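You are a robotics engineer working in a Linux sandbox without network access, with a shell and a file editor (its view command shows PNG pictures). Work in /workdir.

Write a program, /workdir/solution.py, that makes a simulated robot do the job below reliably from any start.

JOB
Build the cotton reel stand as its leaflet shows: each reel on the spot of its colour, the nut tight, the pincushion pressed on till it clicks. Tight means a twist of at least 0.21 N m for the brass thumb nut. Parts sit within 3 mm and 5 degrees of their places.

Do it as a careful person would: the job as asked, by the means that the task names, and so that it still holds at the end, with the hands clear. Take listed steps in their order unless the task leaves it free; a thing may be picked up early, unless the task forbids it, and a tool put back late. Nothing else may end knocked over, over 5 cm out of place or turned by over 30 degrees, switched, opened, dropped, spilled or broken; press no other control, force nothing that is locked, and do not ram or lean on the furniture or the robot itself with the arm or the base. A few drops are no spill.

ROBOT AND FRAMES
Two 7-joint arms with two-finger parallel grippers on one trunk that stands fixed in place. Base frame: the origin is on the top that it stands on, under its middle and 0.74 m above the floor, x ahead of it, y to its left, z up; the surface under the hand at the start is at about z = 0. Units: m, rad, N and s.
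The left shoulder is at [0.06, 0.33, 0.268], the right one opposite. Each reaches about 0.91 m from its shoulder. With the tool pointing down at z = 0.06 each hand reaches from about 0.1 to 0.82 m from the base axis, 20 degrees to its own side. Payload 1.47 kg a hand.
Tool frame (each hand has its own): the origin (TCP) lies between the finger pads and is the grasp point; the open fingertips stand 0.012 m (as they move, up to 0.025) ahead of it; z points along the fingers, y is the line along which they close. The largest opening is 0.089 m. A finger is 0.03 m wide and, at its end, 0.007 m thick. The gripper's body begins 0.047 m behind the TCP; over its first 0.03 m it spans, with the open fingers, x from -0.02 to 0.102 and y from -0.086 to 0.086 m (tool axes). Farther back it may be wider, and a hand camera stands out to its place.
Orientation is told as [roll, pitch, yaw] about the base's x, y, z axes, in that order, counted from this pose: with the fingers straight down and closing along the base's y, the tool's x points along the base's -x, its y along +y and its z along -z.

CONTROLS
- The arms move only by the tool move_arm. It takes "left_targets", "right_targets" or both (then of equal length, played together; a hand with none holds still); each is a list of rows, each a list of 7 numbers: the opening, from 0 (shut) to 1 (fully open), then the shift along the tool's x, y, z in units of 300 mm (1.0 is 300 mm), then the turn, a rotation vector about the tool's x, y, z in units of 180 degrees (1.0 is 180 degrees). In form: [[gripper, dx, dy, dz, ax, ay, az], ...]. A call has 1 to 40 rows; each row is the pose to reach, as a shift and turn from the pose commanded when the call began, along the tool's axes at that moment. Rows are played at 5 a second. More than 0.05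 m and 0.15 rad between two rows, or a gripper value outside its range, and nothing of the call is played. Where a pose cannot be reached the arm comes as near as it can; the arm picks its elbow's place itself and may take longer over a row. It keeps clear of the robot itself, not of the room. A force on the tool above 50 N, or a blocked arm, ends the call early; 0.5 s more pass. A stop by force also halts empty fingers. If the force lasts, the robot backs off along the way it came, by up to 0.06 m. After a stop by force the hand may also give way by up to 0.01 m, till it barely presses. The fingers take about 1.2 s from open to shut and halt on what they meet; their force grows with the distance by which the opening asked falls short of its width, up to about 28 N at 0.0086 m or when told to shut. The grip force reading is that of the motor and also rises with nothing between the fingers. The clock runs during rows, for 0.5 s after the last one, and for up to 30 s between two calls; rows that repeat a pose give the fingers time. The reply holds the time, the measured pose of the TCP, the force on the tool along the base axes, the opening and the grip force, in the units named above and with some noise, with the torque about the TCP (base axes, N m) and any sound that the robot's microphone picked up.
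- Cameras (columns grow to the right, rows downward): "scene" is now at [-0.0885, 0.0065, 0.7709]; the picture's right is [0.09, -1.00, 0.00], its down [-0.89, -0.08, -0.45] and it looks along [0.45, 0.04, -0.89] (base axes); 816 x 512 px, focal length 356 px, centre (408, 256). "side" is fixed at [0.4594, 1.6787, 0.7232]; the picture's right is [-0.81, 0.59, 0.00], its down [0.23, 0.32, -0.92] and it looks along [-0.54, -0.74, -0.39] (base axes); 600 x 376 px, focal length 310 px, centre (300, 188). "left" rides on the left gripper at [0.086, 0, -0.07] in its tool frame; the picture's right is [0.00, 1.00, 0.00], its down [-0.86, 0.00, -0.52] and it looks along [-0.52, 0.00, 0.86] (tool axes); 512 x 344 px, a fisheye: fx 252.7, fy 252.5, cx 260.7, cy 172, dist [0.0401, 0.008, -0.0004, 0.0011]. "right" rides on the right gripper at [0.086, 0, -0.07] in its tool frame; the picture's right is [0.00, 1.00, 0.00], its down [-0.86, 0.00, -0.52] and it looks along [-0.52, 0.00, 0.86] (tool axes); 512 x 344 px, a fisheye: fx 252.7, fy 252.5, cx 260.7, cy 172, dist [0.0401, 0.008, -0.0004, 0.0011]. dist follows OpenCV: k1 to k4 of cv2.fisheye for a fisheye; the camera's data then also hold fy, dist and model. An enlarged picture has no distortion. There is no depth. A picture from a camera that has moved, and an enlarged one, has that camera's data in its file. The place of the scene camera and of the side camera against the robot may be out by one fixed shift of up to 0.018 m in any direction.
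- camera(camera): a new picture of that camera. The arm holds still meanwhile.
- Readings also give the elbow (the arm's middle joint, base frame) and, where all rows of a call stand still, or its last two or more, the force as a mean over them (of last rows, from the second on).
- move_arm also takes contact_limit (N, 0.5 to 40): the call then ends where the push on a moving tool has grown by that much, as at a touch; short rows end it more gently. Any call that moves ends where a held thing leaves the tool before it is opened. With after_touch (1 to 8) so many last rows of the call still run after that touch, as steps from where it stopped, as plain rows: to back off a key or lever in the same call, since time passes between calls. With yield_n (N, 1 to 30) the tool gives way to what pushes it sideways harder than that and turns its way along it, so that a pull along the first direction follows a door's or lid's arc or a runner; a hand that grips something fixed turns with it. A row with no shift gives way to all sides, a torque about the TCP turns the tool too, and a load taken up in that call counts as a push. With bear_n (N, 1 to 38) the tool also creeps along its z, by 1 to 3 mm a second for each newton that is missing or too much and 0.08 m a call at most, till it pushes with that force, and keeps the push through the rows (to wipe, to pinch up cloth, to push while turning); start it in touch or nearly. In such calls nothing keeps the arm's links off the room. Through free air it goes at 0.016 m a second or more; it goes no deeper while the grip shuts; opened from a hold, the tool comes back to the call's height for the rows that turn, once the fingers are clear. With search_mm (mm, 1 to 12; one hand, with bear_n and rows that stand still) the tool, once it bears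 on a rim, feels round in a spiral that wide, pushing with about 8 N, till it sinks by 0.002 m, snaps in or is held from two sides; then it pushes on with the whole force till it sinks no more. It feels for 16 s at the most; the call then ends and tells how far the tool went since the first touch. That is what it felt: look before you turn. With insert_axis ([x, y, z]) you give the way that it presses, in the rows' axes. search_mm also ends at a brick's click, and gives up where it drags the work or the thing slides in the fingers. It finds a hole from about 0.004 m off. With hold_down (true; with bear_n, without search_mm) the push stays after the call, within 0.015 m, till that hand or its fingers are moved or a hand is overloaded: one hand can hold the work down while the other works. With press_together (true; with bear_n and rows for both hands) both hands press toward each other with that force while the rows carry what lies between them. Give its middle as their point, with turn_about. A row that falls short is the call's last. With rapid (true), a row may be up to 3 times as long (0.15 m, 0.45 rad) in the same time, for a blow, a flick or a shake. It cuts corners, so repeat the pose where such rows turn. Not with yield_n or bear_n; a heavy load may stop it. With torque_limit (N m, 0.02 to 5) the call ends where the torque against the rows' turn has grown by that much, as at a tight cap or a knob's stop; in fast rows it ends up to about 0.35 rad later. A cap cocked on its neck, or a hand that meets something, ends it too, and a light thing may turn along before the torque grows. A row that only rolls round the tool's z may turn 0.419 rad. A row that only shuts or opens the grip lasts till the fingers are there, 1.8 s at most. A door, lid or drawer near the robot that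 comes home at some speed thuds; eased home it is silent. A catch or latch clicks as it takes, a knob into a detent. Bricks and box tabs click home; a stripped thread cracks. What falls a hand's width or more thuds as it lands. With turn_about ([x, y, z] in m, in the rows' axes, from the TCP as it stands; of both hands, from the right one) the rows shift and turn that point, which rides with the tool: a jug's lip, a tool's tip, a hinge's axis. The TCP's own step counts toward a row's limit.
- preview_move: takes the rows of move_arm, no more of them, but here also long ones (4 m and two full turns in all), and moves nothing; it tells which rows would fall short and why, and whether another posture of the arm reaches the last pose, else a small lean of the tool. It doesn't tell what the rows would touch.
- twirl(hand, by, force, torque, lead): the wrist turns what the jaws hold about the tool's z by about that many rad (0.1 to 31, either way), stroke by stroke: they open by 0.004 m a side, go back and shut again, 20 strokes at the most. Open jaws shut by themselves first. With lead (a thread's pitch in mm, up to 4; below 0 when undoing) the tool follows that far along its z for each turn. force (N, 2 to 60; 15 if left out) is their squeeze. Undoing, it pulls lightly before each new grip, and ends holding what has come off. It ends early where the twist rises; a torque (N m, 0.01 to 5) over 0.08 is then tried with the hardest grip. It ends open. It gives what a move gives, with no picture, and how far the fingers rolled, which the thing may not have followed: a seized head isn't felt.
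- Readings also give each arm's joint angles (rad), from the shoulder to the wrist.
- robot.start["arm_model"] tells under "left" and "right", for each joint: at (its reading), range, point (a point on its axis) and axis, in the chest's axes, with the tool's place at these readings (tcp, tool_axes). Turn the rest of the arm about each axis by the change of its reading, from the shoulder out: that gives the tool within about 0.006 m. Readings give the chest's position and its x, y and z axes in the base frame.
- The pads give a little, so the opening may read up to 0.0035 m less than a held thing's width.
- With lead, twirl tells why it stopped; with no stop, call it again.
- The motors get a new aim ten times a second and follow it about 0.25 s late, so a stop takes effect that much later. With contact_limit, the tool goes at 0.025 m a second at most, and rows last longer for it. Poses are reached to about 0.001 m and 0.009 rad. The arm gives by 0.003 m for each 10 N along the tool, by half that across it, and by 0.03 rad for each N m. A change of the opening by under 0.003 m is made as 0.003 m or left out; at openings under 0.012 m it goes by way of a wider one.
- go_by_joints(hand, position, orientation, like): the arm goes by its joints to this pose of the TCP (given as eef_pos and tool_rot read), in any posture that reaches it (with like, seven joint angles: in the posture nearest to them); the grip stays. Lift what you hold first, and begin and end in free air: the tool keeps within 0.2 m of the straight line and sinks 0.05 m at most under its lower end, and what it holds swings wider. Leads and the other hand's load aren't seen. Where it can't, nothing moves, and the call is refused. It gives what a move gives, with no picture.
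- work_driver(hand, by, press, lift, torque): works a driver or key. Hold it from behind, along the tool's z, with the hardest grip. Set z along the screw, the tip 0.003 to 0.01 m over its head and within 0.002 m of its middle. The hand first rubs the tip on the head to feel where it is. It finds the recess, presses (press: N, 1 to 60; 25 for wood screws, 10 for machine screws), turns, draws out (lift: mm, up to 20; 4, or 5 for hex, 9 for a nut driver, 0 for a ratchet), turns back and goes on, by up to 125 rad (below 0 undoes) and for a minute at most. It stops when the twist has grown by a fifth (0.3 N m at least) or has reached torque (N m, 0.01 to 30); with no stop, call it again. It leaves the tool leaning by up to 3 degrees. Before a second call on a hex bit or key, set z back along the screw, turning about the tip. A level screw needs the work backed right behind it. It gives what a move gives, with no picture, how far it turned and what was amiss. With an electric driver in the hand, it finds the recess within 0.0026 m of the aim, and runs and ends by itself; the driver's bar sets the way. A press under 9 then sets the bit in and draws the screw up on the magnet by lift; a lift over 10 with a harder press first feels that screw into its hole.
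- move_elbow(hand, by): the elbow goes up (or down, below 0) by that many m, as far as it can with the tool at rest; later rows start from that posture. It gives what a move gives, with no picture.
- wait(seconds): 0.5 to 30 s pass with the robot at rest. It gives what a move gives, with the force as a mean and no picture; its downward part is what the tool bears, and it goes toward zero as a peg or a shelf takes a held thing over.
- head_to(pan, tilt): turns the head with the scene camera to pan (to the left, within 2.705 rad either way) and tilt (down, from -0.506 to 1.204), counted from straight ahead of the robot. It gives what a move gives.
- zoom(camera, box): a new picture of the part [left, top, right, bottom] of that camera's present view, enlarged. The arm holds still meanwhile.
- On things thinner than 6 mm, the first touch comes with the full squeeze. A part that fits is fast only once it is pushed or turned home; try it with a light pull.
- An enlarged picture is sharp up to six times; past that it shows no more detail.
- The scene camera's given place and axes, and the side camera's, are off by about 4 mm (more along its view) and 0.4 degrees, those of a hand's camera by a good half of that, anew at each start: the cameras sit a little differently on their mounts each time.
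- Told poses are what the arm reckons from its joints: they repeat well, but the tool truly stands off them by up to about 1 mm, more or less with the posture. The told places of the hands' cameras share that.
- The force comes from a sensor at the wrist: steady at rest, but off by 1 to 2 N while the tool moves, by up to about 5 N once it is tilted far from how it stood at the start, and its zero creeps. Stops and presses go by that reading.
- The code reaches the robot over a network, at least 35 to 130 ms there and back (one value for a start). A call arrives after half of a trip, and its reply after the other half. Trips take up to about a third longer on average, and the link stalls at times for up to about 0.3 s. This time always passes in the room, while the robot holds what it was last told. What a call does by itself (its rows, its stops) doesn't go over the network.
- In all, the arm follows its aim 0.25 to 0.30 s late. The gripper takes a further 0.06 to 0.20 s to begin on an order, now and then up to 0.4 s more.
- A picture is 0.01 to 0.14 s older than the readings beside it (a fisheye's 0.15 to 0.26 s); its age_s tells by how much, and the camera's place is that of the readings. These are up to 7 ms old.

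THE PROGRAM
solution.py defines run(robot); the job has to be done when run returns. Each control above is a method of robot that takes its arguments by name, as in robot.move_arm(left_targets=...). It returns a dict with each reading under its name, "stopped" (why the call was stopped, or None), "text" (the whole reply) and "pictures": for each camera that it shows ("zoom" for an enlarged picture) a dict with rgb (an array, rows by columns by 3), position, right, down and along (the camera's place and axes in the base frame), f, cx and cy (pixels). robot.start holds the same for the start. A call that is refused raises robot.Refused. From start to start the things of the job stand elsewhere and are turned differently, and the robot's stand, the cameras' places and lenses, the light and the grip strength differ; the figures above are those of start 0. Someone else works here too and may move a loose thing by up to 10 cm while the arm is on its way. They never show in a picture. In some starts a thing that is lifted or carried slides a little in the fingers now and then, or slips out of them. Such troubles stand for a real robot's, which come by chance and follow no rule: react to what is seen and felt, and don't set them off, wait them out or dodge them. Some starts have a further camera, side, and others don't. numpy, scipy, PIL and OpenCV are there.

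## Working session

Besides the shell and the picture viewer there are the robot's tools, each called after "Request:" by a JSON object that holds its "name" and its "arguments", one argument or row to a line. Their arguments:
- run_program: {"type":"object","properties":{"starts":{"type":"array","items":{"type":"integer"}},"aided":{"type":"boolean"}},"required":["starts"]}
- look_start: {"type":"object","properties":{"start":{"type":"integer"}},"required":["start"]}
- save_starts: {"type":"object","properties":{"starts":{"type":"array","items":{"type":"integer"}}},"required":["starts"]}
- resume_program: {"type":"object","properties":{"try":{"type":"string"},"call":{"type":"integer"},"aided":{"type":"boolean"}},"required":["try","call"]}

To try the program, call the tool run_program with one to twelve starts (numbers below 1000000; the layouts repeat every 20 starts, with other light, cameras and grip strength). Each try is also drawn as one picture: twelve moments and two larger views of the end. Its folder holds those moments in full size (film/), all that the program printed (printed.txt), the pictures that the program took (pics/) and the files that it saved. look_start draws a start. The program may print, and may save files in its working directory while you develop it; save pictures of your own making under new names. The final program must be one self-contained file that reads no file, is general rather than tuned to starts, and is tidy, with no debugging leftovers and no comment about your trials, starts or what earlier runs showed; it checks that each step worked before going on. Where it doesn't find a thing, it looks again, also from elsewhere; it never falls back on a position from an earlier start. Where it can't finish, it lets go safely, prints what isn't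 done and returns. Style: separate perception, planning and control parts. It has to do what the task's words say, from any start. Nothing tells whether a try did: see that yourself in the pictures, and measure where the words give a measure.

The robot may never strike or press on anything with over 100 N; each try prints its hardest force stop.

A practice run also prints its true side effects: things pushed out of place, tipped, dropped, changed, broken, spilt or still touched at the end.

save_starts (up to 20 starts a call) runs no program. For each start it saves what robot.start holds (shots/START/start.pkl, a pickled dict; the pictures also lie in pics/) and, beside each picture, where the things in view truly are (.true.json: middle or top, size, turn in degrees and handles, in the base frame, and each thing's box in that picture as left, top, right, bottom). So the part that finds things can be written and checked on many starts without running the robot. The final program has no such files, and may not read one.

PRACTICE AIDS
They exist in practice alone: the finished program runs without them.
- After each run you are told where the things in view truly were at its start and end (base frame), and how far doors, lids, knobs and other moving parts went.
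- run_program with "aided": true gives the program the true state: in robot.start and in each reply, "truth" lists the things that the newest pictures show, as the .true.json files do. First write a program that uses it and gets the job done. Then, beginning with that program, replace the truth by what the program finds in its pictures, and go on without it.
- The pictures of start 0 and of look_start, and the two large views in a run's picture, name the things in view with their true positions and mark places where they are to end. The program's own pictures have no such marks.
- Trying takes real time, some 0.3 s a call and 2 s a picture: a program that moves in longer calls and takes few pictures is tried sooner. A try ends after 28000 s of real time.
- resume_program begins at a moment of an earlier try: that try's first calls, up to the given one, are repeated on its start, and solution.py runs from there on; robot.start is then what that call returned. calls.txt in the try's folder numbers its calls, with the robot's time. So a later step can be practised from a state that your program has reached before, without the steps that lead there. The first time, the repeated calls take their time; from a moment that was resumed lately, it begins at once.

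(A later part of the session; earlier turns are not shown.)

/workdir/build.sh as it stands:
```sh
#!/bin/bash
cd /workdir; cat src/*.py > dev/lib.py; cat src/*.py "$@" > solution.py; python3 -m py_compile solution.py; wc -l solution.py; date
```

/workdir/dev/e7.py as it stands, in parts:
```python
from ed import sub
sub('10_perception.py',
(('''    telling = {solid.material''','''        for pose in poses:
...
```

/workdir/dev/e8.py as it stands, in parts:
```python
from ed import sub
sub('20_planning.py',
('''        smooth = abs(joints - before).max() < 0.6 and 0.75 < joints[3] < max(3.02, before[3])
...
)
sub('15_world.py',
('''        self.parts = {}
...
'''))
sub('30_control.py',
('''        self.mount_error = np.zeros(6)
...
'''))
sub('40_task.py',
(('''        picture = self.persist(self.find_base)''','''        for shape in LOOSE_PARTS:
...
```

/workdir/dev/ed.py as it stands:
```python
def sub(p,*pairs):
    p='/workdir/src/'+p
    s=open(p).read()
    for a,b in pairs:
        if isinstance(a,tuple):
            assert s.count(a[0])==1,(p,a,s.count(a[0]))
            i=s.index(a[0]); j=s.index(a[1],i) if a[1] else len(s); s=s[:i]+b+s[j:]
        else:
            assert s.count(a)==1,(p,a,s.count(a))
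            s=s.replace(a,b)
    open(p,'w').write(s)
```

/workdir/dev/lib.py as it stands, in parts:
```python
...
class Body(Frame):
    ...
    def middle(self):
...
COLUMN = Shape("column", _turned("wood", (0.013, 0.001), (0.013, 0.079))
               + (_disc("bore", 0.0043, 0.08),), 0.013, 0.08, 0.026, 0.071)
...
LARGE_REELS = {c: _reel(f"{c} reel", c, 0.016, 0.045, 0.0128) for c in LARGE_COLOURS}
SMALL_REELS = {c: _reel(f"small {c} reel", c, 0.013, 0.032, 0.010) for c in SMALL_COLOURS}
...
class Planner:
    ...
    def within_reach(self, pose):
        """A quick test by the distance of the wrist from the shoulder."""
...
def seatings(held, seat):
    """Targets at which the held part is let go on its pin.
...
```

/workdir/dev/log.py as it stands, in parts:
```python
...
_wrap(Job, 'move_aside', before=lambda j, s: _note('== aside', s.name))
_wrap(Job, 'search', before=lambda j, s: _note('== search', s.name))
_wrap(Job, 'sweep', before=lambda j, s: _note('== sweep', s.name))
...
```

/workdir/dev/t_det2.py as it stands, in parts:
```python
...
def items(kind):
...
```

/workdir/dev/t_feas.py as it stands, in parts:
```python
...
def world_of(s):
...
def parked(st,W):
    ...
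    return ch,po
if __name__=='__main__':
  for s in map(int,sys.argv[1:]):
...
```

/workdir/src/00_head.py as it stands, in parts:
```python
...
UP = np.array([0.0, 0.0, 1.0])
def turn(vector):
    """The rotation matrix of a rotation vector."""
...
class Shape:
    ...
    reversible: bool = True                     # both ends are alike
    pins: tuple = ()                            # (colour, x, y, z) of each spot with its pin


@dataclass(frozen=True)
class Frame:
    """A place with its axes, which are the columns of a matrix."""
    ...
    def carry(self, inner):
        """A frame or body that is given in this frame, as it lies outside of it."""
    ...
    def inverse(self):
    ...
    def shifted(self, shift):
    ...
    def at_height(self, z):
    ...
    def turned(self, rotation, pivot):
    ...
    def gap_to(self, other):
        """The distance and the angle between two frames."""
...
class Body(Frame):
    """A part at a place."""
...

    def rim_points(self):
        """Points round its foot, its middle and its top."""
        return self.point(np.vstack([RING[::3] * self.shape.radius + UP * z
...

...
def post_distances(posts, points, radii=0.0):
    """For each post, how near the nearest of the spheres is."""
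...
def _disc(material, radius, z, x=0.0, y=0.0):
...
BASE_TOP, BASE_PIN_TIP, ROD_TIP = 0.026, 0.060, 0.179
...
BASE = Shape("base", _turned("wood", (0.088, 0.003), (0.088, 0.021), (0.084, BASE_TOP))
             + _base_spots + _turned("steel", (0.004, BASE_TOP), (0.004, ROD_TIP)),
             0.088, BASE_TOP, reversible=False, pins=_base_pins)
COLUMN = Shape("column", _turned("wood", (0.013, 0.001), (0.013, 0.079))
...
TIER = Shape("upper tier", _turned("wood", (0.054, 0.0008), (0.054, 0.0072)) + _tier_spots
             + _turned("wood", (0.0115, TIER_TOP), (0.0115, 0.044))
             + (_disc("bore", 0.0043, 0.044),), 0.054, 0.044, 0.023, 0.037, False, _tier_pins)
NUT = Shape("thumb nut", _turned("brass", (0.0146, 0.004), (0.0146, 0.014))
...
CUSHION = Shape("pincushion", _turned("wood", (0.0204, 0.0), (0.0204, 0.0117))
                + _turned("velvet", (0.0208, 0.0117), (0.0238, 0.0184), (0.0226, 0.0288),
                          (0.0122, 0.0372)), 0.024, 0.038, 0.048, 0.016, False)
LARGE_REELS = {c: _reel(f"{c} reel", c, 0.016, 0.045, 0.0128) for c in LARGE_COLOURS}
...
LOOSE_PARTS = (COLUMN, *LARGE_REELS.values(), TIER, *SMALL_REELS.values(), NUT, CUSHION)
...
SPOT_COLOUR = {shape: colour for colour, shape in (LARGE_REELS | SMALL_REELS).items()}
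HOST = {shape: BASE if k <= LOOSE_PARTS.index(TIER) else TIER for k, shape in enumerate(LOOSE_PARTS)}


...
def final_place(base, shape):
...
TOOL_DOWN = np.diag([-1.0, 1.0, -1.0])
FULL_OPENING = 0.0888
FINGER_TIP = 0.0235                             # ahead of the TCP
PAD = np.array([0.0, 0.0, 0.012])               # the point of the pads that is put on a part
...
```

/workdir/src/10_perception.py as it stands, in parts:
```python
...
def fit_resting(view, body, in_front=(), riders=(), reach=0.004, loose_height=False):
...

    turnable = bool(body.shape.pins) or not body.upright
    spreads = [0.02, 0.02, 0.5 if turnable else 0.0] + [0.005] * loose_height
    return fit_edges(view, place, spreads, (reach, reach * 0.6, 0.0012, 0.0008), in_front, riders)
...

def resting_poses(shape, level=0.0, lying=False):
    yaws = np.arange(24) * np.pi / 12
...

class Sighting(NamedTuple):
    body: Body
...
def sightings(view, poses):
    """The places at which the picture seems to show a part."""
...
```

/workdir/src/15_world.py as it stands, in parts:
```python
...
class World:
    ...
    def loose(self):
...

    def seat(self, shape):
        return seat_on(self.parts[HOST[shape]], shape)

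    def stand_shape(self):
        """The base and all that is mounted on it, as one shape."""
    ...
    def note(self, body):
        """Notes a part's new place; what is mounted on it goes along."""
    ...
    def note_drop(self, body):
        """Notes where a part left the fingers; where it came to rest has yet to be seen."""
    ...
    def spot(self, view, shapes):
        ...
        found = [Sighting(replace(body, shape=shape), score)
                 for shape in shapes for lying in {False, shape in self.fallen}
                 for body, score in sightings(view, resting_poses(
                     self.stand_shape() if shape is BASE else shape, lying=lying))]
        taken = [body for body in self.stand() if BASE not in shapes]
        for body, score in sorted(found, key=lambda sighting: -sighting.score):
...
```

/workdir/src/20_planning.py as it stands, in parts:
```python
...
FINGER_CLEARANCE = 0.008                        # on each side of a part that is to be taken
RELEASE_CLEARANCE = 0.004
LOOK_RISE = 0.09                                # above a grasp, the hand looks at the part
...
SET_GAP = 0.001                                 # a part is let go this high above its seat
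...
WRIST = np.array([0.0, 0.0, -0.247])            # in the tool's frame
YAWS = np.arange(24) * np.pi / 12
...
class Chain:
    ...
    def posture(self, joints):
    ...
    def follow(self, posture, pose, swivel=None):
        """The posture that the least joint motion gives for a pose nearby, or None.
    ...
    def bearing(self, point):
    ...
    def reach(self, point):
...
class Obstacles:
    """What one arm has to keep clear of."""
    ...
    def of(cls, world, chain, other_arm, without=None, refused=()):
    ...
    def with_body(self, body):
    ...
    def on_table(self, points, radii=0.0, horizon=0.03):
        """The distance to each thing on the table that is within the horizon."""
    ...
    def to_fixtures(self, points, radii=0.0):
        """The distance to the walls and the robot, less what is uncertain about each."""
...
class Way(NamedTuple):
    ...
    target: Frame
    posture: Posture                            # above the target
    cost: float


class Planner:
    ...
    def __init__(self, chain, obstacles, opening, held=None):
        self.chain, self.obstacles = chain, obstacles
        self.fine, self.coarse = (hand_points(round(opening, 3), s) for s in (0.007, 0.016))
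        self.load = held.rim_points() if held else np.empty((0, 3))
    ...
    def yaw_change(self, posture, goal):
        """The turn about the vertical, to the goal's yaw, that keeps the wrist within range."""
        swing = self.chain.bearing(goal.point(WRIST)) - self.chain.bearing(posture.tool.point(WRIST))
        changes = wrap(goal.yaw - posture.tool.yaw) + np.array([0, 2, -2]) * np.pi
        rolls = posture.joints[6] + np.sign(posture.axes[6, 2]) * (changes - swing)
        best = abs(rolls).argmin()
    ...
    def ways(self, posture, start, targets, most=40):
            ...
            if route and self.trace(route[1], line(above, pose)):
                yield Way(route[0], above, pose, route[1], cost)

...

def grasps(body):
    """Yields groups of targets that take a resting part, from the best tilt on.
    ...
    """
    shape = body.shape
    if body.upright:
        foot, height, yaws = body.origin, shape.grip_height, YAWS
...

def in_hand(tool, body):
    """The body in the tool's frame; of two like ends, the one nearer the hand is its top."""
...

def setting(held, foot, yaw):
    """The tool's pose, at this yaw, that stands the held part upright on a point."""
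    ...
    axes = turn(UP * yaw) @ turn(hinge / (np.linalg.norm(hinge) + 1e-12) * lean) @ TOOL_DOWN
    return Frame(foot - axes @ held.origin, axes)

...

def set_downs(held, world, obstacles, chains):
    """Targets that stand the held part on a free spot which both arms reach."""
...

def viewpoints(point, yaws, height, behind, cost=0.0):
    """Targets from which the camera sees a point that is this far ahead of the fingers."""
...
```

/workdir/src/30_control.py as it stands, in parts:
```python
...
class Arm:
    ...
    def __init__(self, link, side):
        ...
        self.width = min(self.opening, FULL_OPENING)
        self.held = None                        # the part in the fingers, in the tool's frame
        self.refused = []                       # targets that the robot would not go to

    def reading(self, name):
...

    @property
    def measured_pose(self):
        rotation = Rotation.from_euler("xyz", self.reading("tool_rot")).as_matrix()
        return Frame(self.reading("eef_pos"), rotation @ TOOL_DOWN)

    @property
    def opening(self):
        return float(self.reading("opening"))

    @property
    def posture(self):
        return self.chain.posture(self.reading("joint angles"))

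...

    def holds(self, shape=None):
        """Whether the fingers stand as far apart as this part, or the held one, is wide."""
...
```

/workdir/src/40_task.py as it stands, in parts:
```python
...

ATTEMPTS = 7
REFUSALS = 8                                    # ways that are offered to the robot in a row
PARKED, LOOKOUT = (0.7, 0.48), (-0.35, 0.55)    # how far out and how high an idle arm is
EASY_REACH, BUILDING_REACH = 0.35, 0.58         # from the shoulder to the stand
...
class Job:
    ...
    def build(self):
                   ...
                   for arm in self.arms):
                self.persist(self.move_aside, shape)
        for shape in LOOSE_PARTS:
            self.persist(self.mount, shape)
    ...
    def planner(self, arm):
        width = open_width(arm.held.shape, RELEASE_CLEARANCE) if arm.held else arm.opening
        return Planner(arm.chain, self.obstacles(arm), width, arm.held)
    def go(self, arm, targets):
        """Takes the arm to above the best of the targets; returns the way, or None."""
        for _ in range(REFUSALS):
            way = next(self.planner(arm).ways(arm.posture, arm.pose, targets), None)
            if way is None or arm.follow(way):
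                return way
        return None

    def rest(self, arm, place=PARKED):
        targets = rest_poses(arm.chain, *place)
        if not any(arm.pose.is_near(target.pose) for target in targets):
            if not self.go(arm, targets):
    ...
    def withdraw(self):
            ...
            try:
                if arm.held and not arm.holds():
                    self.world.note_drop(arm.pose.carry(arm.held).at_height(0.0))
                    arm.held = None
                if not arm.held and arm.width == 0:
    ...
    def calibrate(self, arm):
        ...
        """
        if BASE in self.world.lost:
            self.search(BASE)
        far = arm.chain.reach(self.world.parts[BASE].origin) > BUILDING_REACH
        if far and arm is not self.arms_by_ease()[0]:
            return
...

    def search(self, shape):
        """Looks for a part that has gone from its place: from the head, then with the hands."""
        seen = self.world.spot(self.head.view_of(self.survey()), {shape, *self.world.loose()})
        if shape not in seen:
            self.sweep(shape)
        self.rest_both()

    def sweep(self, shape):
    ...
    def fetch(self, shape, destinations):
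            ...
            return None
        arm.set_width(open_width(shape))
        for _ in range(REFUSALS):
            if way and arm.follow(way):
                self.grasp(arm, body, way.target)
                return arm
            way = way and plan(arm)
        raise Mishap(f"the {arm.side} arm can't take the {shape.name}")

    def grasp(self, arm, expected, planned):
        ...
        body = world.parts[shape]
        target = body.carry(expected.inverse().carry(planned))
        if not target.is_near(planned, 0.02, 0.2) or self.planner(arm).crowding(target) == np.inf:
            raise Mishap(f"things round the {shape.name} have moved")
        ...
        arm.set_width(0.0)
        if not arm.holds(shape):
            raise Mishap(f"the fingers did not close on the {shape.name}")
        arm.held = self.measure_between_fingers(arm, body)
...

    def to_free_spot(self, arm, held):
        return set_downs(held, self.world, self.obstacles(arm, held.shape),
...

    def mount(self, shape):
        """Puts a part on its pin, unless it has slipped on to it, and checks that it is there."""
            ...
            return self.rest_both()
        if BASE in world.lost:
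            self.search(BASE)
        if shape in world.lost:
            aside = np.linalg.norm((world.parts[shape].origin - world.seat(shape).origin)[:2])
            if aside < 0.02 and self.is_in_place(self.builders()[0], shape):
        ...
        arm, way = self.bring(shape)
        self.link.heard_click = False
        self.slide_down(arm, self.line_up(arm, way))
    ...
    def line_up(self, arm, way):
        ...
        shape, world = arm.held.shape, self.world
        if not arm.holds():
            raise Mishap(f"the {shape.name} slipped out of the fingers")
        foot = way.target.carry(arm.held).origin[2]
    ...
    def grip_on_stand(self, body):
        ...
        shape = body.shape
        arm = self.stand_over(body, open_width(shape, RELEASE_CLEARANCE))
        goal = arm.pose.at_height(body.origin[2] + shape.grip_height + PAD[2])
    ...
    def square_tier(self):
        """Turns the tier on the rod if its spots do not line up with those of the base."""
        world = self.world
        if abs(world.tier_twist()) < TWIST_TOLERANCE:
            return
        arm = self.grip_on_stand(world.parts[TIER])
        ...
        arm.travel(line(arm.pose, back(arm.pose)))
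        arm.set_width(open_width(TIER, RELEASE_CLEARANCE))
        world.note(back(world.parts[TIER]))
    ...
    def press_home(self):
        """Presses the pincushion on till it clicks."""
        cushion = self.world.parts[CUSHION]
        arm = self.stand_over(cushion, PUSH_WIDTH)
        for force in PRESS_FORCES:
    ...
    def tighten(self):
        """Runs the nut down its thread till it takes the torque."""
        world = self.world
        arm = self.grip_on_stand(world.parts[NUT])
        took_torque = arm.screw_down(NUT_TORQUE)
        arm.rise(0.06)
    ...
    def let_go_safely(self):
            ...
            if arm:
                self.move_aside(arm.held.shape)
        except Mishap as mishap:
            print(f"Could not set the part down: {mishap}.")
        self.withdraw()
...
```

View /workdir/runs/020_start0/film.png

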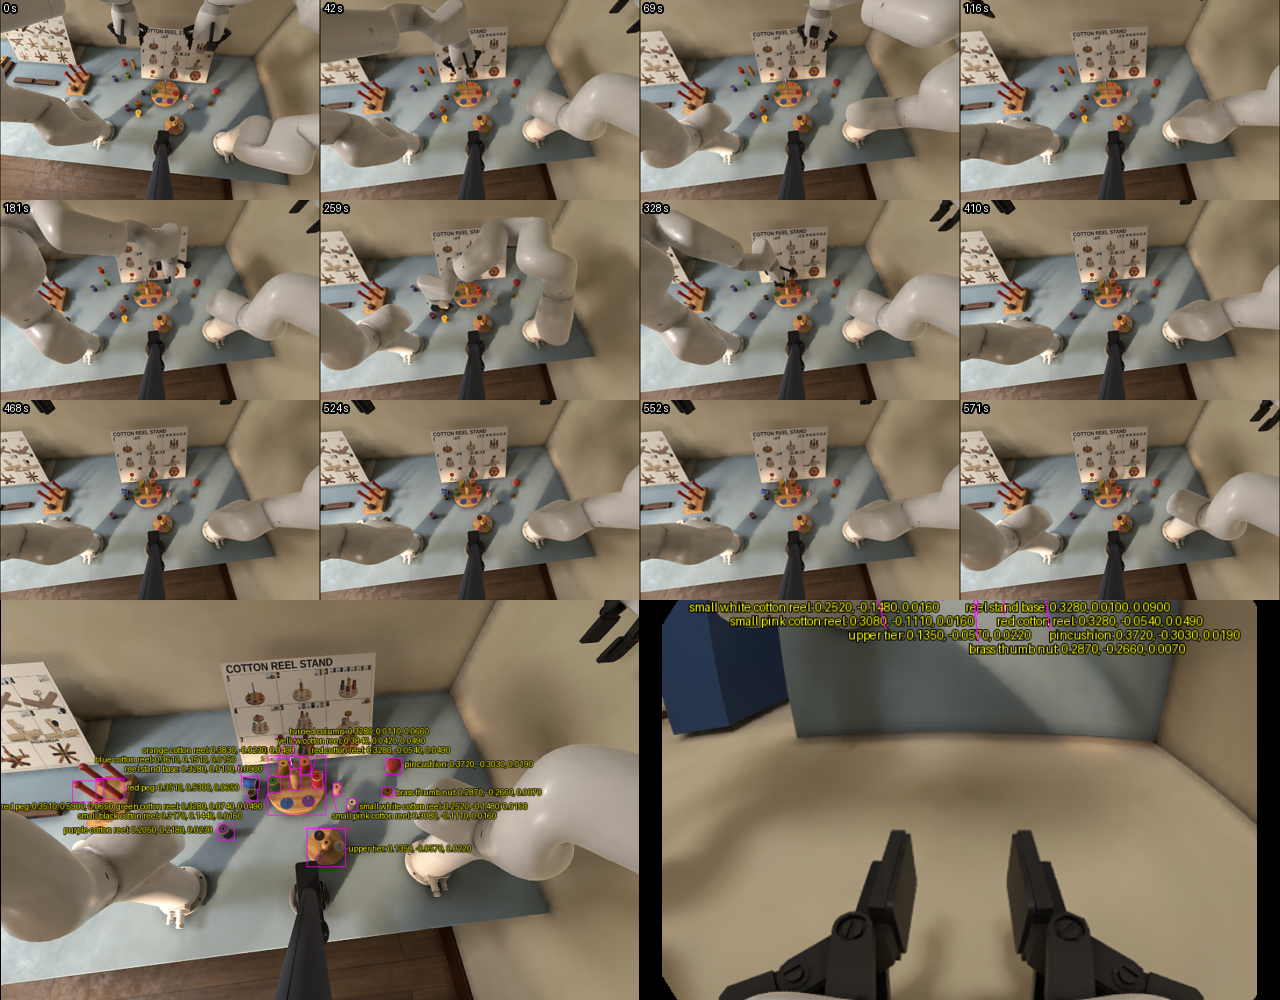

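```bash
cd /workdir/dev && cp -r ../src /tmp/src_020 && cat > e9.py <<'EOF'
from ed import sub
sub('00_head.py',
('''    pins: tuple = ()                            # (colour, x, y, z) of each spot with its pin
''','''    pins: tuple = ()                            # (colour, x, y, z) of each spot with its pin
    leans: tuple = (np.pi / 2,)                 # how it may come to rest after a fall
'''),
('''    def rim_points(self):
''','''    @property
    def bottom(self):
        """The z of its lowest point."""
        rise, spread = self.axes[2, 2], np.hypot(*self.axes[:2, 2])
        return self.origin[2] + min(0.0, *(z * rise - r * spread for s in self.shape.solids
                                           for r, z in ((s.r0, s.z0), (s.r1, s.z1))))

    def resting_on(self, level):
        return self.shifted(UP * (level - self.bottom))

    def rim_points(self):
'''),
('''             0.088, BASE_TOP, reversible=False, pins=_base_pins)''','''             0.088, BASE_TOP, reversible=False, pins=_base_pins, leans=())'''),
('''(_disc("bore", 0.0043, 0.044),), 0.054, 0.044, 0.023, 0.037, False, _tier_pins)''','''(_disc("bore", 0.0043, 0.044),), 0.054, 0.044, 0.023, 0.037, False, _tier_pins, ())'''),
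('''(0.0122, 0.0372)), 0.024, 0.038, 0.048, 0.016, False)''','''(0.0122, 0.0372)), 0.024, 0.038, 0.048, 0.016, False, leans=(1.85, np.pi))'''),
('''HOST = {shape: BASE if k <= LOOSE_PARTS.index(TIER) else TIER for k, shape in enumerate(LOOSE_PARTS)}
''','''HOST = {shape: BASE if step <= LOOSE_PARTS.index(TIER) else TIER
        for step, shape in enumerate(LOOSE_PARTS)}
'''),
)
sub('10_perception.py',
(('''def resting_poses(''','''class Sighting('''),
'''def resting_poses(shape, level=0.0, lean=0.0):
    """The part on a level, with its axis leaning so far, turned in each way that shows."""
    body = Body(np.zeros(3), turn([0.0, lean, 0.0]), shape).resting_on(level)
    turns = 1 if lean % np.pi == 0 and not shape.pins else 12 if shape.reversible else 24
    return [body.turned(turn(UP * k * np.pi / 12), body.middle) for k in range(turns)]


'''),
('''    turnable = bool(body.shape.pins) or not body.upright
''','''    turnable = bool(body.shape.pins) or abs(body.axes[2, 2]) < 0.95
'''))
sub('15_world.py',
('''                 for shape in shapes for lying in {False, shape in self.fallen}
                 for body, score in sightings(view, resting_poses(
                     self.stand_shape() if shape is BASE else shape, lying=lying))]
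''','''                 for shape in shapes for lean in (0.0, *shape.leans * (shape in self.fallen))
                 for body, score in sightings(view, resting_poses(
                     self.stand_shape() if shape is BASE else shape, lean=lean))]
'''),
('''    def seat(self, shape):
''','''    def neighbours(self, shape):
        """The loose parts that may be in the way of a hand that takes this one, nearest first."""
        gaps = {other: np.linalg.norm(self.parts[other].middle - self.parts[shape].middle)
                - other.radius for other in self.loose() if other is not shape}
        return sorted((other for other in gaps if gaps[other] < 0.09), key=gaps.get)

    def seat(self, shape):
'''))
sub('20_planning.py',
('''    posture: Posture                            # above the target
    cost: float
''','''    posture: Posture                            # above the target
    cost: float
    opening: float                              # that there is room for
'''),
('''        self.chain, self.obstacles = chain, obstacles
''','''        self.chain, self.obstacles, self.opening = chain, obstacles, opening
'''),
('''route[1], cost)''','''route[1], cost, self.opening)'''),
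(('''def grasps(body):''','''def in_hand('''),
'''def grasp_pose(body, point, yaw, tilt):
    """The tool with its pads at a point of a resting part, or as near as the fingertips allow."""
    pad = PAD + [np.clip(0.016 * np.sin(tilt), -0.008, 0.008), 0.0, 0.0]
    tips = (0.015 - abs(pad[0])) * abs(np.sin(tilt)) + (FINGER_TIP - pad[2]) * np.cos(tilt)
    return tool_pose(point + UP * max(body.bottom + tips + 0.003 - point[2], 0.0), yaw, tilt, pad)


def grasps(body):
    """Groups of like tool poses that take a resting part, from the best group on.

    Leaning grasps reach parts close to the arm's foot. A part that lies on its side is best
    taken near one end and at a slant, so that a quarter turn of the hand stands it up. Where its
    sides are hemmed in, it is taken by its ends.
    """
    shape, axis = body.shape, body.axes[:, 2]
    if abs(axis[2]) > 0.95:
        point = body.point(UP * shape.grip_height)
        return [[grasp_pose(body, point, yaw, tilt) for yaw in YAWS]
                for tilt in (0.0, -0.3, 0.3, -0.6, 0.58, -0.9)]
    yaw, to_end = np.arctan2(axis[1], axis[0]), axis * max(shape.height / 2 - 0.012, 0.0)
    by_sides = [[grasp_pose(body, body.middle + end * np.sign(tilt) * to_end,
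                            yaw + np.pi * (end < 0), tilt) for end in (1, -1)]
                for tilt in (0.5, -1.08, 0.33, 0.0, -0.3, -0.6)]
    by_ends = [[grasp_pose(body, body.middle, yaw + side * np.pi / 2, tilt) for side in (1, -1)]
               for tilt in (0.0, -0.3, 0.3, -0.6)]
    return by_sides + by_ends * (shape.reversible and abs(axis[2]) < 0.2)


def gripped_width(held):
    """How far apart the fingers stand on a part that is given in the tool's frame."""
    return held.shape.height if abs(held.axes[1, 2]) > 0.7 else held.shape.grip_width


def open_width(held, clearance):
    return min(gripped_width(held) + 2 * clearance, FULL_OPENING)


'''),
(('''def setting(held, foot, yaw):''','''    return Frame(foot - axes @ held.origin, axes)'''),
'''def setting(held, foot, yaw, lean=0.0):
    """The tool's pose, at this yaw, that has the held part on a point, upright or leaning."""
    axis = TOOL_DOWN @ held.axes[:, 2]
    hinge = np.cross(axis, UP)
    excess = np.arctan2(np.linalg.norm(hinge), axis[2]) - lean
    axes = turn(UP * yaw) @ turn(hinge / (np.linalg.norm(hinge) + 1e-12) * excess) @ TOOL_DOWN
'''),
(('''def set_downs(''','''def viewpoints('''),
'''def free_spots(shape, world, obstacles, chains):
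    """The best places at which to put a part down, with their costs: open, in both arms' reach."""
    spots = np.array([(x, y, 0.0) for x in np.arange(0.14, 0.6, 0.02)
                      for y in np.arange(-0.3, 0.31, 0.02)])
    reaches = np.array([chain.reach(spots) for chain in chains])
    strain = np.clip(np.maximum(0.25 - reaches, reaches - 0.52), 0, None).sum(0)
    room = np.array([min(obstacles.on_table(spot[None], horizon=0.12).min(),
                         obstacles.to_fixtures(spot[None]),
                         post_distances(world.clutter, spot[None]).min(initial=1.0) - 0.1)
                     for spot in spots]) - max(shape.radius, shape.height / 2)
    costs = np.where(room > 0.02, 1 + 20 * strain - 10 * np.minimum(room, 0.07), np.inf)
    best = []
    for k in np.argsort(costs):
        if len(best) < 6 and all(np.linalg.norm(spots[k] - spot) > 0.035 for spot, _ in best):
            best.append((spots[k], costs[k]))
    return best


def set_downs(held, spots, lean=0.0):
    """Targets at which the held part is let go on a free spot."""
    targets = []
    for (spot, cost), yaw in itertools.product(spots, YAWS[::2]):
        pose = setting(held, spot, yaw, lean)
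        body = pose.carry(held)
        shift = (spot - body.middle) * [1, 1, 0] + UP * (SET_GAP - body.bottom)
        targets.append(Target(pose.shifted(shift), cost, LOOK_RISE))
    return targets


def plan_fetch(chain, obstacles, posture, body, destinations):
    """The way to the best grasp from which the arm can go on to one of destinations(held)."""
    options = itertools.product((FINGER_CLEARANCE, RELEASE_CLEARANCE), grasps(body))
    for rank, (clearance, group) in enumerate(options):
        held = in_hand(group[0], body)
        fetcher = Planner(chain, obstacles.with_body(body), open_width(held, clearance))
        targets = [Target(pose, np.sqrt(rank), LOOK_RISE) for pose in group]
        for way in itertools.islice(fetcher.ways(posture, posture.tool, targets),
                                    12 if body.shape.pins else 2):
            held = in_hand(way.target, body)
            carrier = Planner(chain, obstacles, open_width(held, RELEASE_CLEARANCE), held)
            for onward in carrier.ways(way.posture, way.above, destinations(held), most=12):
                farthest = max(chain.reach(w.target.origin) for w in (way, onward))
                return way._replace(cost=way.cost + onward.cost + 2 * farthest)
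    return None


def hemmed_in(world, chain, other_arm, shape):
    """Whether the stand, built up to this part's turn, will leave the hand no room to take it."""
    obstacles = Obstacles.of(world, chain, other_arm)
    base = world.parts[BASE]
    for earlier in LOOSE_PARTS[:LOOSE_PARTS.index(shape)]:
        obstacles = obstacles.with_body(final_place(base, earlier))
    planner = Planner(chain, obstacles, shape.grip_width + 2 * FINGER_CLEARANCE)
    return all(planner.crowding(pose) == np.inf
               for group in grasps(world.parts[shape]) for pose in group)


'''),
('''        swing = self.chain.bearing(goal.point(WRIST)) - self.chain.bearing(posture.tool.point(WRIST))
''','''        start, end = (self.chain.bearing(pose.point(WRIST)) for pose in (posture.tool, goal))
'''),
('''(changes - swing)''','''(changes - end + start)'''),
)
sub('30_control.py',
(('''    def holds(self''','''        self.held = None

    def take_posture'''),
'''    def holds(self, held):
        """Whether the fingers stand as far apart as a part in them is wide."""
        return -0.006 < self.opening - gripped_width(held) < 0.003

    def let_go(self, clearance):
        self.set_width(open_width(self.held, clearance))
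'''))
sub('40_task.py',
('''ATTEMPTS = 7
''','''ATTEMPTS = 7
RELAYS = 5                                      # moves that may be needed to get at one part
'''),
('''                self.persist(self.move_aside, shape)
''','''                self.persist(self.make_room, shape)
'''),
('''open_width(arm.held.shape, RELEASE_CLEARANCE) if arm.held''','''open_width(arm.held, RELEASE_CLEARANCE) if arm.held'''),
('''                if arm.held and not arm.holds():
                    self.world.note_drop(arm.pose.carry(arm.held).at_height(0.0))
''','''                if arm.held and not arm.holds(arm.held):
                    self.world.note_drop(arm.pose.carry(arm.held).resting_on(0.0))
'''),
('''        arm.set_width(open_width(shape))
        for _ in range(REFUSALS):
            if way and arm.follow(way):
                self.grasp(arm, body, way.target)
                return arm
            way = way and plan(arm)
''','''        for _ in range(REFUSALS):
            arm.set_width(way.opening)
            if arm.follow(way):
                self.grasp(arm, body, way.target)
                return arm
            way = plan(arm)
            if way is None:
                return None
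'''),
('''        target = body.carry(expected.inverse().carry(planned))
''','''        target = min(itertools.chain(*grasps(body)), key=lambda pose: sum(pose.gap_to(planned)))
'''),
('''        if not arm.holds(shape):
''','''        if not arm.holds(in_hand(target, body)):
'''),
(('''    def to_free_spot(''','''    def mount('''),
'''    def carry(self, shape, destinations):
        """Takes a part to above one of destinations(arm, held); returns the way, or None."""
        arm = self.holder() or self.fetch(shape, destinations)
        return arm and self.go(arm, destinations(arm, arm.held))

    def move_aside(self, shape):
        """Puts a part on a free spot, upright if that can be done; tells whether it could."""
        world = self.world
        spots = free_spots(shape, world, self.obstacles(self.arms_by_ease()[0]),
                           [arm.chain for arm in self.arms])
        for lean in (0.0, *shape.leans[:1] * (not world.parts[shape].upright)):
            way = self.carry(shape, lambda _, held: set_downs(held, spots, lean))
            if way:
                arm = self.holder()
                arm.travel(line(arm.pose, way.target.shifted(UP * 0.03)))
                arm.feel_towards(way.target.shifted(UP * -0.003), TOUCH_FORCE / 2)
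                world.note(arm.pose.carry(arm.held).resting_on(0.0))
                arm.let_go(FINGER_CLEARANCE)
                arm.rise(LOOK_RISE)
                self.rest(arm)
                return True
        return False

    def make_room(self, shape):
        """Moves a part to where it is easier to take, or else a part that is in its way."""
        self.find_lost()
        arm = self.holder()
        shapes = [arm.held.shape] if arm else [shape, *self.world.neighbours(shape)]
        if not any(map(self.move_aside, shapes)):
            if not arm:
                self.world.lost.add(shape)
            raise Mishap(f"the {shapes[0].name} can't be moved")

    # ---- Putting a part in its place -------------------------------------------------

    def bring(self, shape):
        """Takes a part to above its pin, if need be by way of free spots; returns the way."""
        for _ in range(RELAYS):
            arm = self.holder()
            way = (not arm or arm.held.shape is shape) and self.carry(shape, self.to_seat)
            if way:
                return way
            self.make_room(shape)
        raise Mishap(f"neither arm can bring the {shape.name} to its place")

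'''),
(('''        if BASE in world.lost:
            self.search(BASE)
        if shape in world.lost:
            aside''','''        self.link.heard_click = False'''),
'''        if shape in world.lost and BASE not in world.lost:
            aside = np.linalg.norm((world.parts[shape].origin - world.seat(shape).origin)[:2])
            if aside < 0.02 and self.is_in_place(self.builders()[0], shape):
                return self.rest_both()
        self.find_lost()
        way, arm = self.bring(shape), self.holder()
'''),
('''    def search(self, shape):
        """Looks for a part that has gone from its place: from the head, then with the hands."""
        seen = self.world.spot(self.head.view_of(self.survey()), {shape, *self.world.loose()})
        if shape not in seen:
            self.sweep(shape)
        self.rest_both()
''','''    def find_lost(self):
        """Looks for parts that have gone from their places: from the head, then with the hands."""
        world = self.world
        if world.lost:
            world.fallen |= world.lost
            world.spot(self.head.view_of(self.survey()), {*world.lost, *world.loose()})
            while world.lost:
                self.sweep(next(iter(world.lost)))
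            self.rest_both()
'''),
('''        if BASE in self.world.lost:
            self.search(BASE)
        far =''','''        self.find_lost()
        far ='''),
('''        if BASE in self.world.lost:
            self.search(BASE)
        shape = body.shape
''','''        shape = body.shape
'''),
('''        if not arm.holds():
            raise Mishap(f"the {shape.name} slipped''','''        if not arm.holds(arm.held):
            raise Mishap(f"the {shape.name} slipped'''),
('''            if not arm.holds():
                raise Mishap(f"the {arm.held.shape.name} slipped''','''            if not arm.holds(arm.held):
                raise Mishap(f"the {arm.held.shape.name} slipped'''),
('''self.stand_over(body, open_width(shape, RELEASE_CLEARANCE))''','''self.stand_over(body, shape.grip_width + 2 * RELEASE_CLEARANCE)'''),
('''arm.set_width(open_width(TIER, RELEASE_CLEARANCE))''','''arm.set_width(TIER.grip_width + 2 * RELEASE_CLEARANCE)'''),
('''        """Turns the tier on the rod if its spots do not line up with those of the base."""
        world = self.world
''','''        """Turns the tier on the rod if its spots do not line up with those of the base."""
        world = self.world
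        self.find_lost()
'''),
('''        cushion = self.world.parts[CUSHION]
''','''        self.find_lost()
        cushion = self.world.parts[CUSHION]
'''),
('''        """Runs the nut down its thread till it takes the torque."""
        world = self.world
''','''        """Runs the nut down its thread till it takes the torque."""
        world = self.world
        self.find_lost()
'''),
('''            if arm:
                self.move_aside(arm.held.shape)
''','''            if arm:
                self.make_room(arm.held.shape)
'''),
)
EOF
python3 e9.py && cd .. && sed -i "s/_wrap(Job, 'search', before=lambda j, s: _note('== search', s.name))/_wrap(Job, 'find_lost', before=lambda j: j.world.lost and _note('== search', [s.name for s in j.world.lost]))/" dev/log.py && ./build.sh dev/log.py
```

```text
2251 solution.py
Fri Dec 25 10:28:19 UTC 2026
```

```bash
cd /workdir/dev && cat > t_lying.py <<'EOF'
from t_feas import *
import copy
def solve(W,ch,po,shape):
    out=[]; O={'left':'right','right':'left'}
    builders=[k for k in ch if ch[k].reach(W.parts[BASE].origin)<.58] or [min(ch,key=lambda k:ch[k].reach(W.parts[BASE].origin))]
    def fetch(sh,dest,arms):
        ways={k:plan_fetch(ch[k],Obstacles.of(W,ch[k],po[O[k]],sh),po[k],W.parts[sh],dest) for k in arms}
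        ways={k:w for k,w in ways.items() if w}
        if not ways: return None
        k=min(ways,key=lambda k:ways[k].cost); w=ways[k]; held=in_hand(w.target,W.parts[sh])
        P=Planner(ch[k],Obstacles.of(W,ch[k],po[O[k]],sh),open_width(held,.004),held)
        on=next(P.ways(w.posture,w.above,dest(held)))
        tag=f"{k[0]}{-np.arcsin(w.target.axes[2,0]):.1f}{'E' if gripped_width(held)!=sh.grip_width else ''}{'n' if w.opening<gripped_width(held)+.01 else ''}>{-np.arcsin(on.target.axes[2,0]):.1f}"
        return tag,on.target.carry(held)
    for _ in range(5):
        r=fetch(shape,lambda h:seatings(h,W.seat(shape)),builders)
        if r: return out+['seat:'+r[0]],True
        for sh in [shape,*W.neighbours(shape)]:
            spots=free_spots(sh,W,Obstacles.of(W,ch['right'],po['left']),ch.values())
            for lean in (0.0,*sh.leans[:1]*(not W.parts[sh].upright)):
                r=fetch(sh,lambda h:set_downs(h,spots,lean),ch)
                if r: break
            if r: break
        if not r: return out,False
        W.note(r[1].resting_on(0)); out.append(('' if sh is shape else 'NB-')+('lay:' if lean else 'up:')+r[0])
    return out,False
def case(seed):
    rng=np.random.default_rng(seed); s=seed%20
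    st,W=world_of(s); ch,po=parked(st,W)
    shape=[COLUMN,*LARGE_REELS.values(),*SMALL_REELS.values(),CUSHION,CUSHION][rng.integers(12)]
    for sh in LOOSE_PARTS[:LOOSE_PARTS.index(shape)]: W.note(W.seat(sh)); W.mounted.add(sh)
    ob=Obstacles.of(W,ch['left'],po['right'],shape); a,b=W.parts[shape].origin,W.parts[BASE].origin
    while True:
        p=a+(b-a)*rng.uniform(0,1)+np.append(rng.normal(0,.04,2),0)
        poses=resting_poses(shape,0,rng.choice(shape.leans)); body=poses[0].turned(turn(UP*rng.uniform(0,6.3)),poses[0].middle); body=body.shifted((p-body.middle)*[1,1,0])
        if ob.on_table(body.rim_points()).min()>0 and ob.to_fixtures(body.rim_points())>0: break
    W.note(body); return W,ch,po,shape
if __name__=='__main__':
  for seed in range(int(sys.argv[1]),int(sys.argv[2])):
    W,ch,po,shape=case(seed); body=W.parts[shape]; t=time.time()
    out,ok=solve(W,ch,po,shape)
    print(seed,'ok  ' if ok else 'FAIL',shape.name[:9],body.middle[:2].round(2),round(body.axes[2,2],1),'dbase',round(np.linalg.norm((body.middle-W.parts[BASE].origin)[:2]),3),' '.join(out),round(time.time()-t),flush=True)
EOF
(timeout 570 python3 t_lying.py 0 40 > /tmp/l1.txt 2>&1 &); timeout 570 python3 t_lying.py 40 80 > /tmp/l2.txt 2>&1; sleep 2; cat /tmp/l1.txt /tmp/l2.txt
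```

```text
Traceback (most recent call last):
  File "/workdir/dev/t_lying.py", line 41, in <module>
    out,ok=solve(W,ch,po,shape)
           ~~~~~^^^^^^^^^^^^^^^
  File "/workdir/dev/t_lying.py", line 16, in solve
    r=fetch(shape,lambda h:seatings(h,W.seat(shape)),builders)
  File "/workdir/dev/t_lying.py", line 7, in fetch
    ways={k:plan_fetch(ch[k],Obstacles.of(W,ch[k],po[O[k]],sh),po[k],W.parts[sh],dest) for k in arms}
            ~~~~~~~~~~^^^^^^^^^^^^^^^^^^^^^^^^^^^^^^^^^^^^^^^^^^^^^^^^^^^^^^^^^^^^^^^^
  File "/workdir/dev/lib.py", line 1397, in plan_fetch
    options = itertools.product((FINGER_CLEARANCE, RELEASE_CLEARANCE), grasps(body))
                                                                       ~~~~~~^^^^^^
  File "/workdir/dev/lib.py", line 1309, in grasps
    return by_sides + by_ends * (shape.reversible and abs(axis[2]) < 0.2)
                      ~~~~~~~~^~~~~~~~~~~~~~~~~~~~~~~~~~~~~~~~~~~~~~~~~~~
TypeError: can't multiply sequence by non-int of type 'numpy.bool'
```

```bash
cd /workdir/dev && cat > e10.py <<'EOF'
from ed import sub
sub('20_planning.py',
('''    return by_sides + by_ends * (shape.reversible and abs(axis[2]) < 0.2)
''','''    return by_sides + by_ends if shape.reversible and abs(axis[2]) < 0.2 else by_sides
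'''))
sub('40_task.py',
('''        for lean in (0.0, *shape.leans[:1] * (not world.parts[shape].upright)):
''','''        for lean in (0.0,) if world.parts[shape].upright else (0.0, shape.leans[0]):
'''))
EOF
python3 e10.py; cd ..; ./build.sh dev/log.py; cd dev; (timeout 570 python3 t_lying.py 0 40 > /tmp/l1.txt 2>&1 &); timeout 570 python3 t_lying.py 40 80 > /tmp/l2.txt 2>&1; sleep 2; cat /tmp/l1.txt /tmp/l2.txt
```

```text
2251 solution.py
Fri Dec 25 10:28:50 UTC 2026
0 ok   pincushio [ 0.39 -0.21] -1.0 dbase 0.232 up:r-0.0>0.0 lay:r0.3>-1.0 seat:r-0.3>1.6 67
1 FAIL blue reel [0.34 0.08] 0.0 dbase 0.268 lay:l0.5>0.5 lay:l0.5>0.5 lay:l0.5>0.5 lay:l0.5>0.5 lay:l0.5>0.5 33
2 ok   pincushio [ 0.38 -0.22] -0.3 dbase 0.261 seat:r0.5>-1.3 2
3 FAIL small pin [ 0.26 -0.05] 0.0 dbase 0.13 lay:l0.5>0.5 lay:l0.5>0.5 lay:r0.5>0.5 lay:r0.5>0.5 lay:l0.5>0.5 43
4 FAIL small bla [ 0.31 -0.23] 0.0 dbase 0.147 lay:r0.5>0.5 lay:l0.5>0.5 lay:l0.5>0.5 lay:l0.5>0.5 lay:l0.5>0.5 37
5 FAIL small bla [0.16 0.02] 0.0 dbase 0.127  1
6 FAIL blue reel [0.22 0.2 ] 0.0 dbase 0.195 lay:l0.5>0.5 lay:r0.5>0.5 lay:r0.5>0.5 lay:r0.5>0.5 lay:r0.5>0.5 33
7 ok   pincushio [ 0.43 -0.18] -1.0 dbase 0.249 up:r-0.0>-0.0 lay:r0.3>-1.0 seat:r0.3>-1.5 24
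8 FAIL small bla [ 0.34 -0.17] 0.0 dbase 0.145 lay:l0.5>0.5 lay:l0.5>0.5 lay:l0.5>0.5 lay:l0.5>0.5 lay:l0.5>0.5 47
9 FAIL blue reel [ 0.48 -0.12] 0.0 dbase 0.212 lay:r0.5>0.5 lay:l0.5>0.5 lay:l0.5>0.5 lay:l0.5>0.5 lay:l0.5>0.5 30
10 FAIL small pin [ 0.47 -0.53] 0.0 dbase 0.28 lay:r0.5>0.5 lay:r0.5>0.5 lay:r0.5>0.5 lay:r0.5>0.5 lay:r0.5>0.5 27
11 FAIL red reel [0.43 0.05] 0.0 dbase 0.167 lay:l0.5>0.5 lay:l0.5>0.5 lay:l0.5>0.5 lay:l0.5>0.5 lay:l0.5>0.5 30
12 FAIL small whi [0.36 0.02] 0.0 dbase 0.135 lay:r0.5>0.5 lay:l0.5>0.5 lay:l0.5>0.5 lay:l0.5>0.5 lay:l0.5>0.5 35
13 ok   pincushio [ 0.43 -0.14] -1.0 dbase 0.118 up:r-0.0>0.0 lay:l0.3>-1.0 seat:l0.3>-1.5 25
14 FAIL red reel [0.28 0.03] 0.0 dbase 0.136 lay:l-0.6>-0.6 lay:l0.5>0.5 lay:l0.5>0.5 lay:l0.5>0.5 lay:l0.5>0.5 25
15 FAIL pincushio [ 0.62 -0.23] -0.3 dbase 0.327  0
16 FAIL purple re [0.38 0.13] 0.0 dbase 0.164 lay:l0.5>0.5 lay:l0.5>0.5 lay:l0.5>0.5 lay:l0.5>0.5 lay:l0.5>0.5 34
17 FAIL small bla [ 0.25 -0.11] 0.0 dbase 0.225 lay:r0.5>0.5 lay:r0.5>0.5 lay:r0.5>0.5 lay:r0.5>0.5 lay:r0.5>0.5 45
18 ok   pincushio [ 0.4  -0.07] -0.3 dbase 0.173 seat:r0.5>-1.3 1
40 FAIL purple re [0.26 0.1 ] 0.0 dbase 0.116 NB-up:l-0.0>-0.0 3
41 FAIL small whi [ 0.24 -0.2 ] 0.0 dbase 0.122 NB-up:r-0.6>-0.6 15
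42 FAIL red reel [0.36 0.21] 0.0 dbase 0.167 lay:l0.5>0.5 lay:l0.5>0.5 lay:l0.5>0.5 lay:l0.5>0.5 lay:l0.5>0.5 57
43 FAIL purple re [0.23 0.2 ] 0.0 dbase 0.244 lay:l0.5>0.5 lay:l0.5>0.5 lay:l0.5>0.5 lay:l0.5>0.5 lay:l0.5>0.5 47
44 FAIL small bla [ 0.34 -0.21] 0.0 dbase 0.118 lay:r-0.0>-0.0 lay:r0.5>0.5 lay:l0.5>0.5 lay:l0.5>0.5 lay:l0.5>0.5 37
45 ok   pincushio [ 0.3  -0.07] -1.0 dbase 0.131 up:r-0.0>0.0 lay:r0.3>-1.0 seat:r-0.0>-1.3 38
46 FAIL purple re [0.22 0.25] 0.0 dbase 0.242 lay:l0.5>0.5 lay:r0.5>0.5 lay:r0.5>0.5 lay:r0.5>0.5 lay:r0.5>0.5 31
47 FAIL red reel [ 0.22 -0.02] 0.0 dbase 0.159 lay:r0.5>0.5 lay:r0.5>0.5 lay:r0.5>0.5 lay:r0.5>0.5 lay:r0.5>0.5 43
48 FAIL red reel [0.37 0.2 ] 0.0 dbase 0.222 lay:l0.5>0.5 lay:r0.5>0.5 lay:l0.5>0.5 lay:l0.5>0.5 lay:l0.5>0.5 34
49 ok   column [0.43 0.18] 0.0 dbase 0.136 seat:l0.5>-1.1 1
50 FAIL small pin [ 0.36 -0.42] 0.0 dbase 0.125 lay:r-0.0>-0.0 lay:r0.5>0.5 lay:l0.5>0.5 lay:r0.5>0.5 lay:r0.5>0.5 25
51 FAIL green ree [0.19 0.06] 0.0 dbase 0.25 lay:l0.5>0.5 lay:l0.5>0.5 lay:l0.5>0.5 lay:l0.5>0.5 lay:l0.5>0.5 35
52 ok   pincushio [ 0.27 -0.09] -1.0 dbase 0.128 up:r-0.0>0.0 lay:l0.3>-1.0 seat:l0.5>-1.4 20
53 FAIL small pin [0.46 0.06] 0.0 dbase 0.123  1
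54 FAIL yellow re [0.26 0.09] 0.0 dbase 0.186 lay:l0.5>0.5 lay:l0.5>0.5 lay:l0.5>0.5 lay:l0.5>0.5 lay:l0.5>0.5 36
55 ok   pincushio [ 0.55 -0.29] -1.0 dbase 0.336 up:r-0.0>-0.0 lay:r0.3>-1.0 seat:r0.3>-1.5 20
56 FAIL green ree [0.48 0.27] 0.0 dbase 0.317 lay:l0.5>0.5 lay:l0.5>0.5 lay:r0.5>0.5 lay:r0.5>0.5 lay:r0.5>0.5 31
57 ok   column [0.16 0.1 ] 0.0 dbase 0.252 seat:l0.5>-1.1 2
58 FAIL purple re [0.25 0.05] 0.0 dbase 0.116  0
59 FAIL small pin [ 0.18 -0.01] 0.0 dbase 0.178 lay:r0.5>0.5 lay:l0.5>0.5 lay:l0.5>0.5 lay:l0.5>0.5 lay:l0.5>0.5 45
60 FAIL orange re [0.26 0.12] 0.0 dbase 0.126 lay:l0.3>0.3 lay:l0.5>0.5 lay:l0.5>0.5 lay:l0.5>0.5 lay:l0.5>0.5 31
```

```bash
cd /workdir/dev && cat > t_ly2.py <<'EOF'
from t_lying import *
W,ch,po,shape=case(6); body=W.parts[shape]
O={'left':'right','right':'left'}
spots=free_spots(shape,W,Obstacles.of(W,ch['right'],po['left']),ch.values()); print(spots)
for g in grasps(body)[:3]:
  for pose in g[:1]:
    held=in_hand(pose,body); k='left'
    P=Planner(ch[k],Obstacles.of(W,ch[k],po[O[k]],shape),open_width(held,.004),held)
    T=set_downs(held,spots[:1]); 
    print('grasp tilt',-np.arcsin(pose.axes[2,0]),'zmin',pose.point(P.fine)[:,2].min(),'set tilt',-np.arcsin(T[0].pose.axes[2,0]),'zmin',T[0].pose.point(P.fine)[:,2].min(),held.origin)
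    print([ (P.within_reach(t.pose),round(P.crowding(t.pose),1)) for t in T])
EOF
python3 t_ly2.py
```

```text
[(array([ 0.28, -0.14,  0.  ]), np.float64(0.3968430985415905)), (array([ 0.36, -0.04,  0.  ]), np.float64(0.4436370672672829)), (array([ 0.32, -0.1 ,  0.  ]), np.float64(0.45580177207574735)), (array([ 0.24, -0.14,  0.  ]), np.float64(0.5616918648565363)), (array([0.36, 0.  , 0.  ]), np.float64(0.5738757899052107)), (array([0.28, 0.14, 0.  ]), np.float64(0.59884770032013))]
grasp tilt 0.5 zmin 0.002999999999999999 set tilt -1.0707963267936764 zmin -0.012408900000765437 [-0.0026  0.      0.0183]
[(np.True_, inf), (np.True_, inf), (np.True_, inf), (np.True_, inf), (np.True_, inf), (np.True_, inf), (np.True_, inf), (np.True_, inf), (np.True_, inf), (np.False_, inf), (np.False_, inf), (np.False_, inf)]
grasp tilt -1.08 zmin 0.004406019163807357 set tilt 0.49079632679385526 zmin -0.00798306715515748 [-0.0023  0.      0.0226]
[(np.True_, inf), (np.True_, inf), (np.True_, inf), (np.True_, inf), (np.True_, inf), (np.True_, inf), (np.True_, inf), (np.True_, inf), (np.True_, inf), (np.True_, inf), (np.True_, inf), (np.True_, inf)]
grasp tilt 0.33 zmin 0.002999999999999999 set tilt -1.2407963267935844 zmin -0.016017389784435617 [-0.0058 -0.      0.0169]
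[(np.True_, inf), (np.True_, inf), (np.True_, inf), (np.True_, inf), (np.True_, inf), (np.True_, inf), (np.True_, inf), (np.True_, inf), (np.False_, inf), (np.False_, inf), (np.False_, inf), (np.False_, inf)]
```

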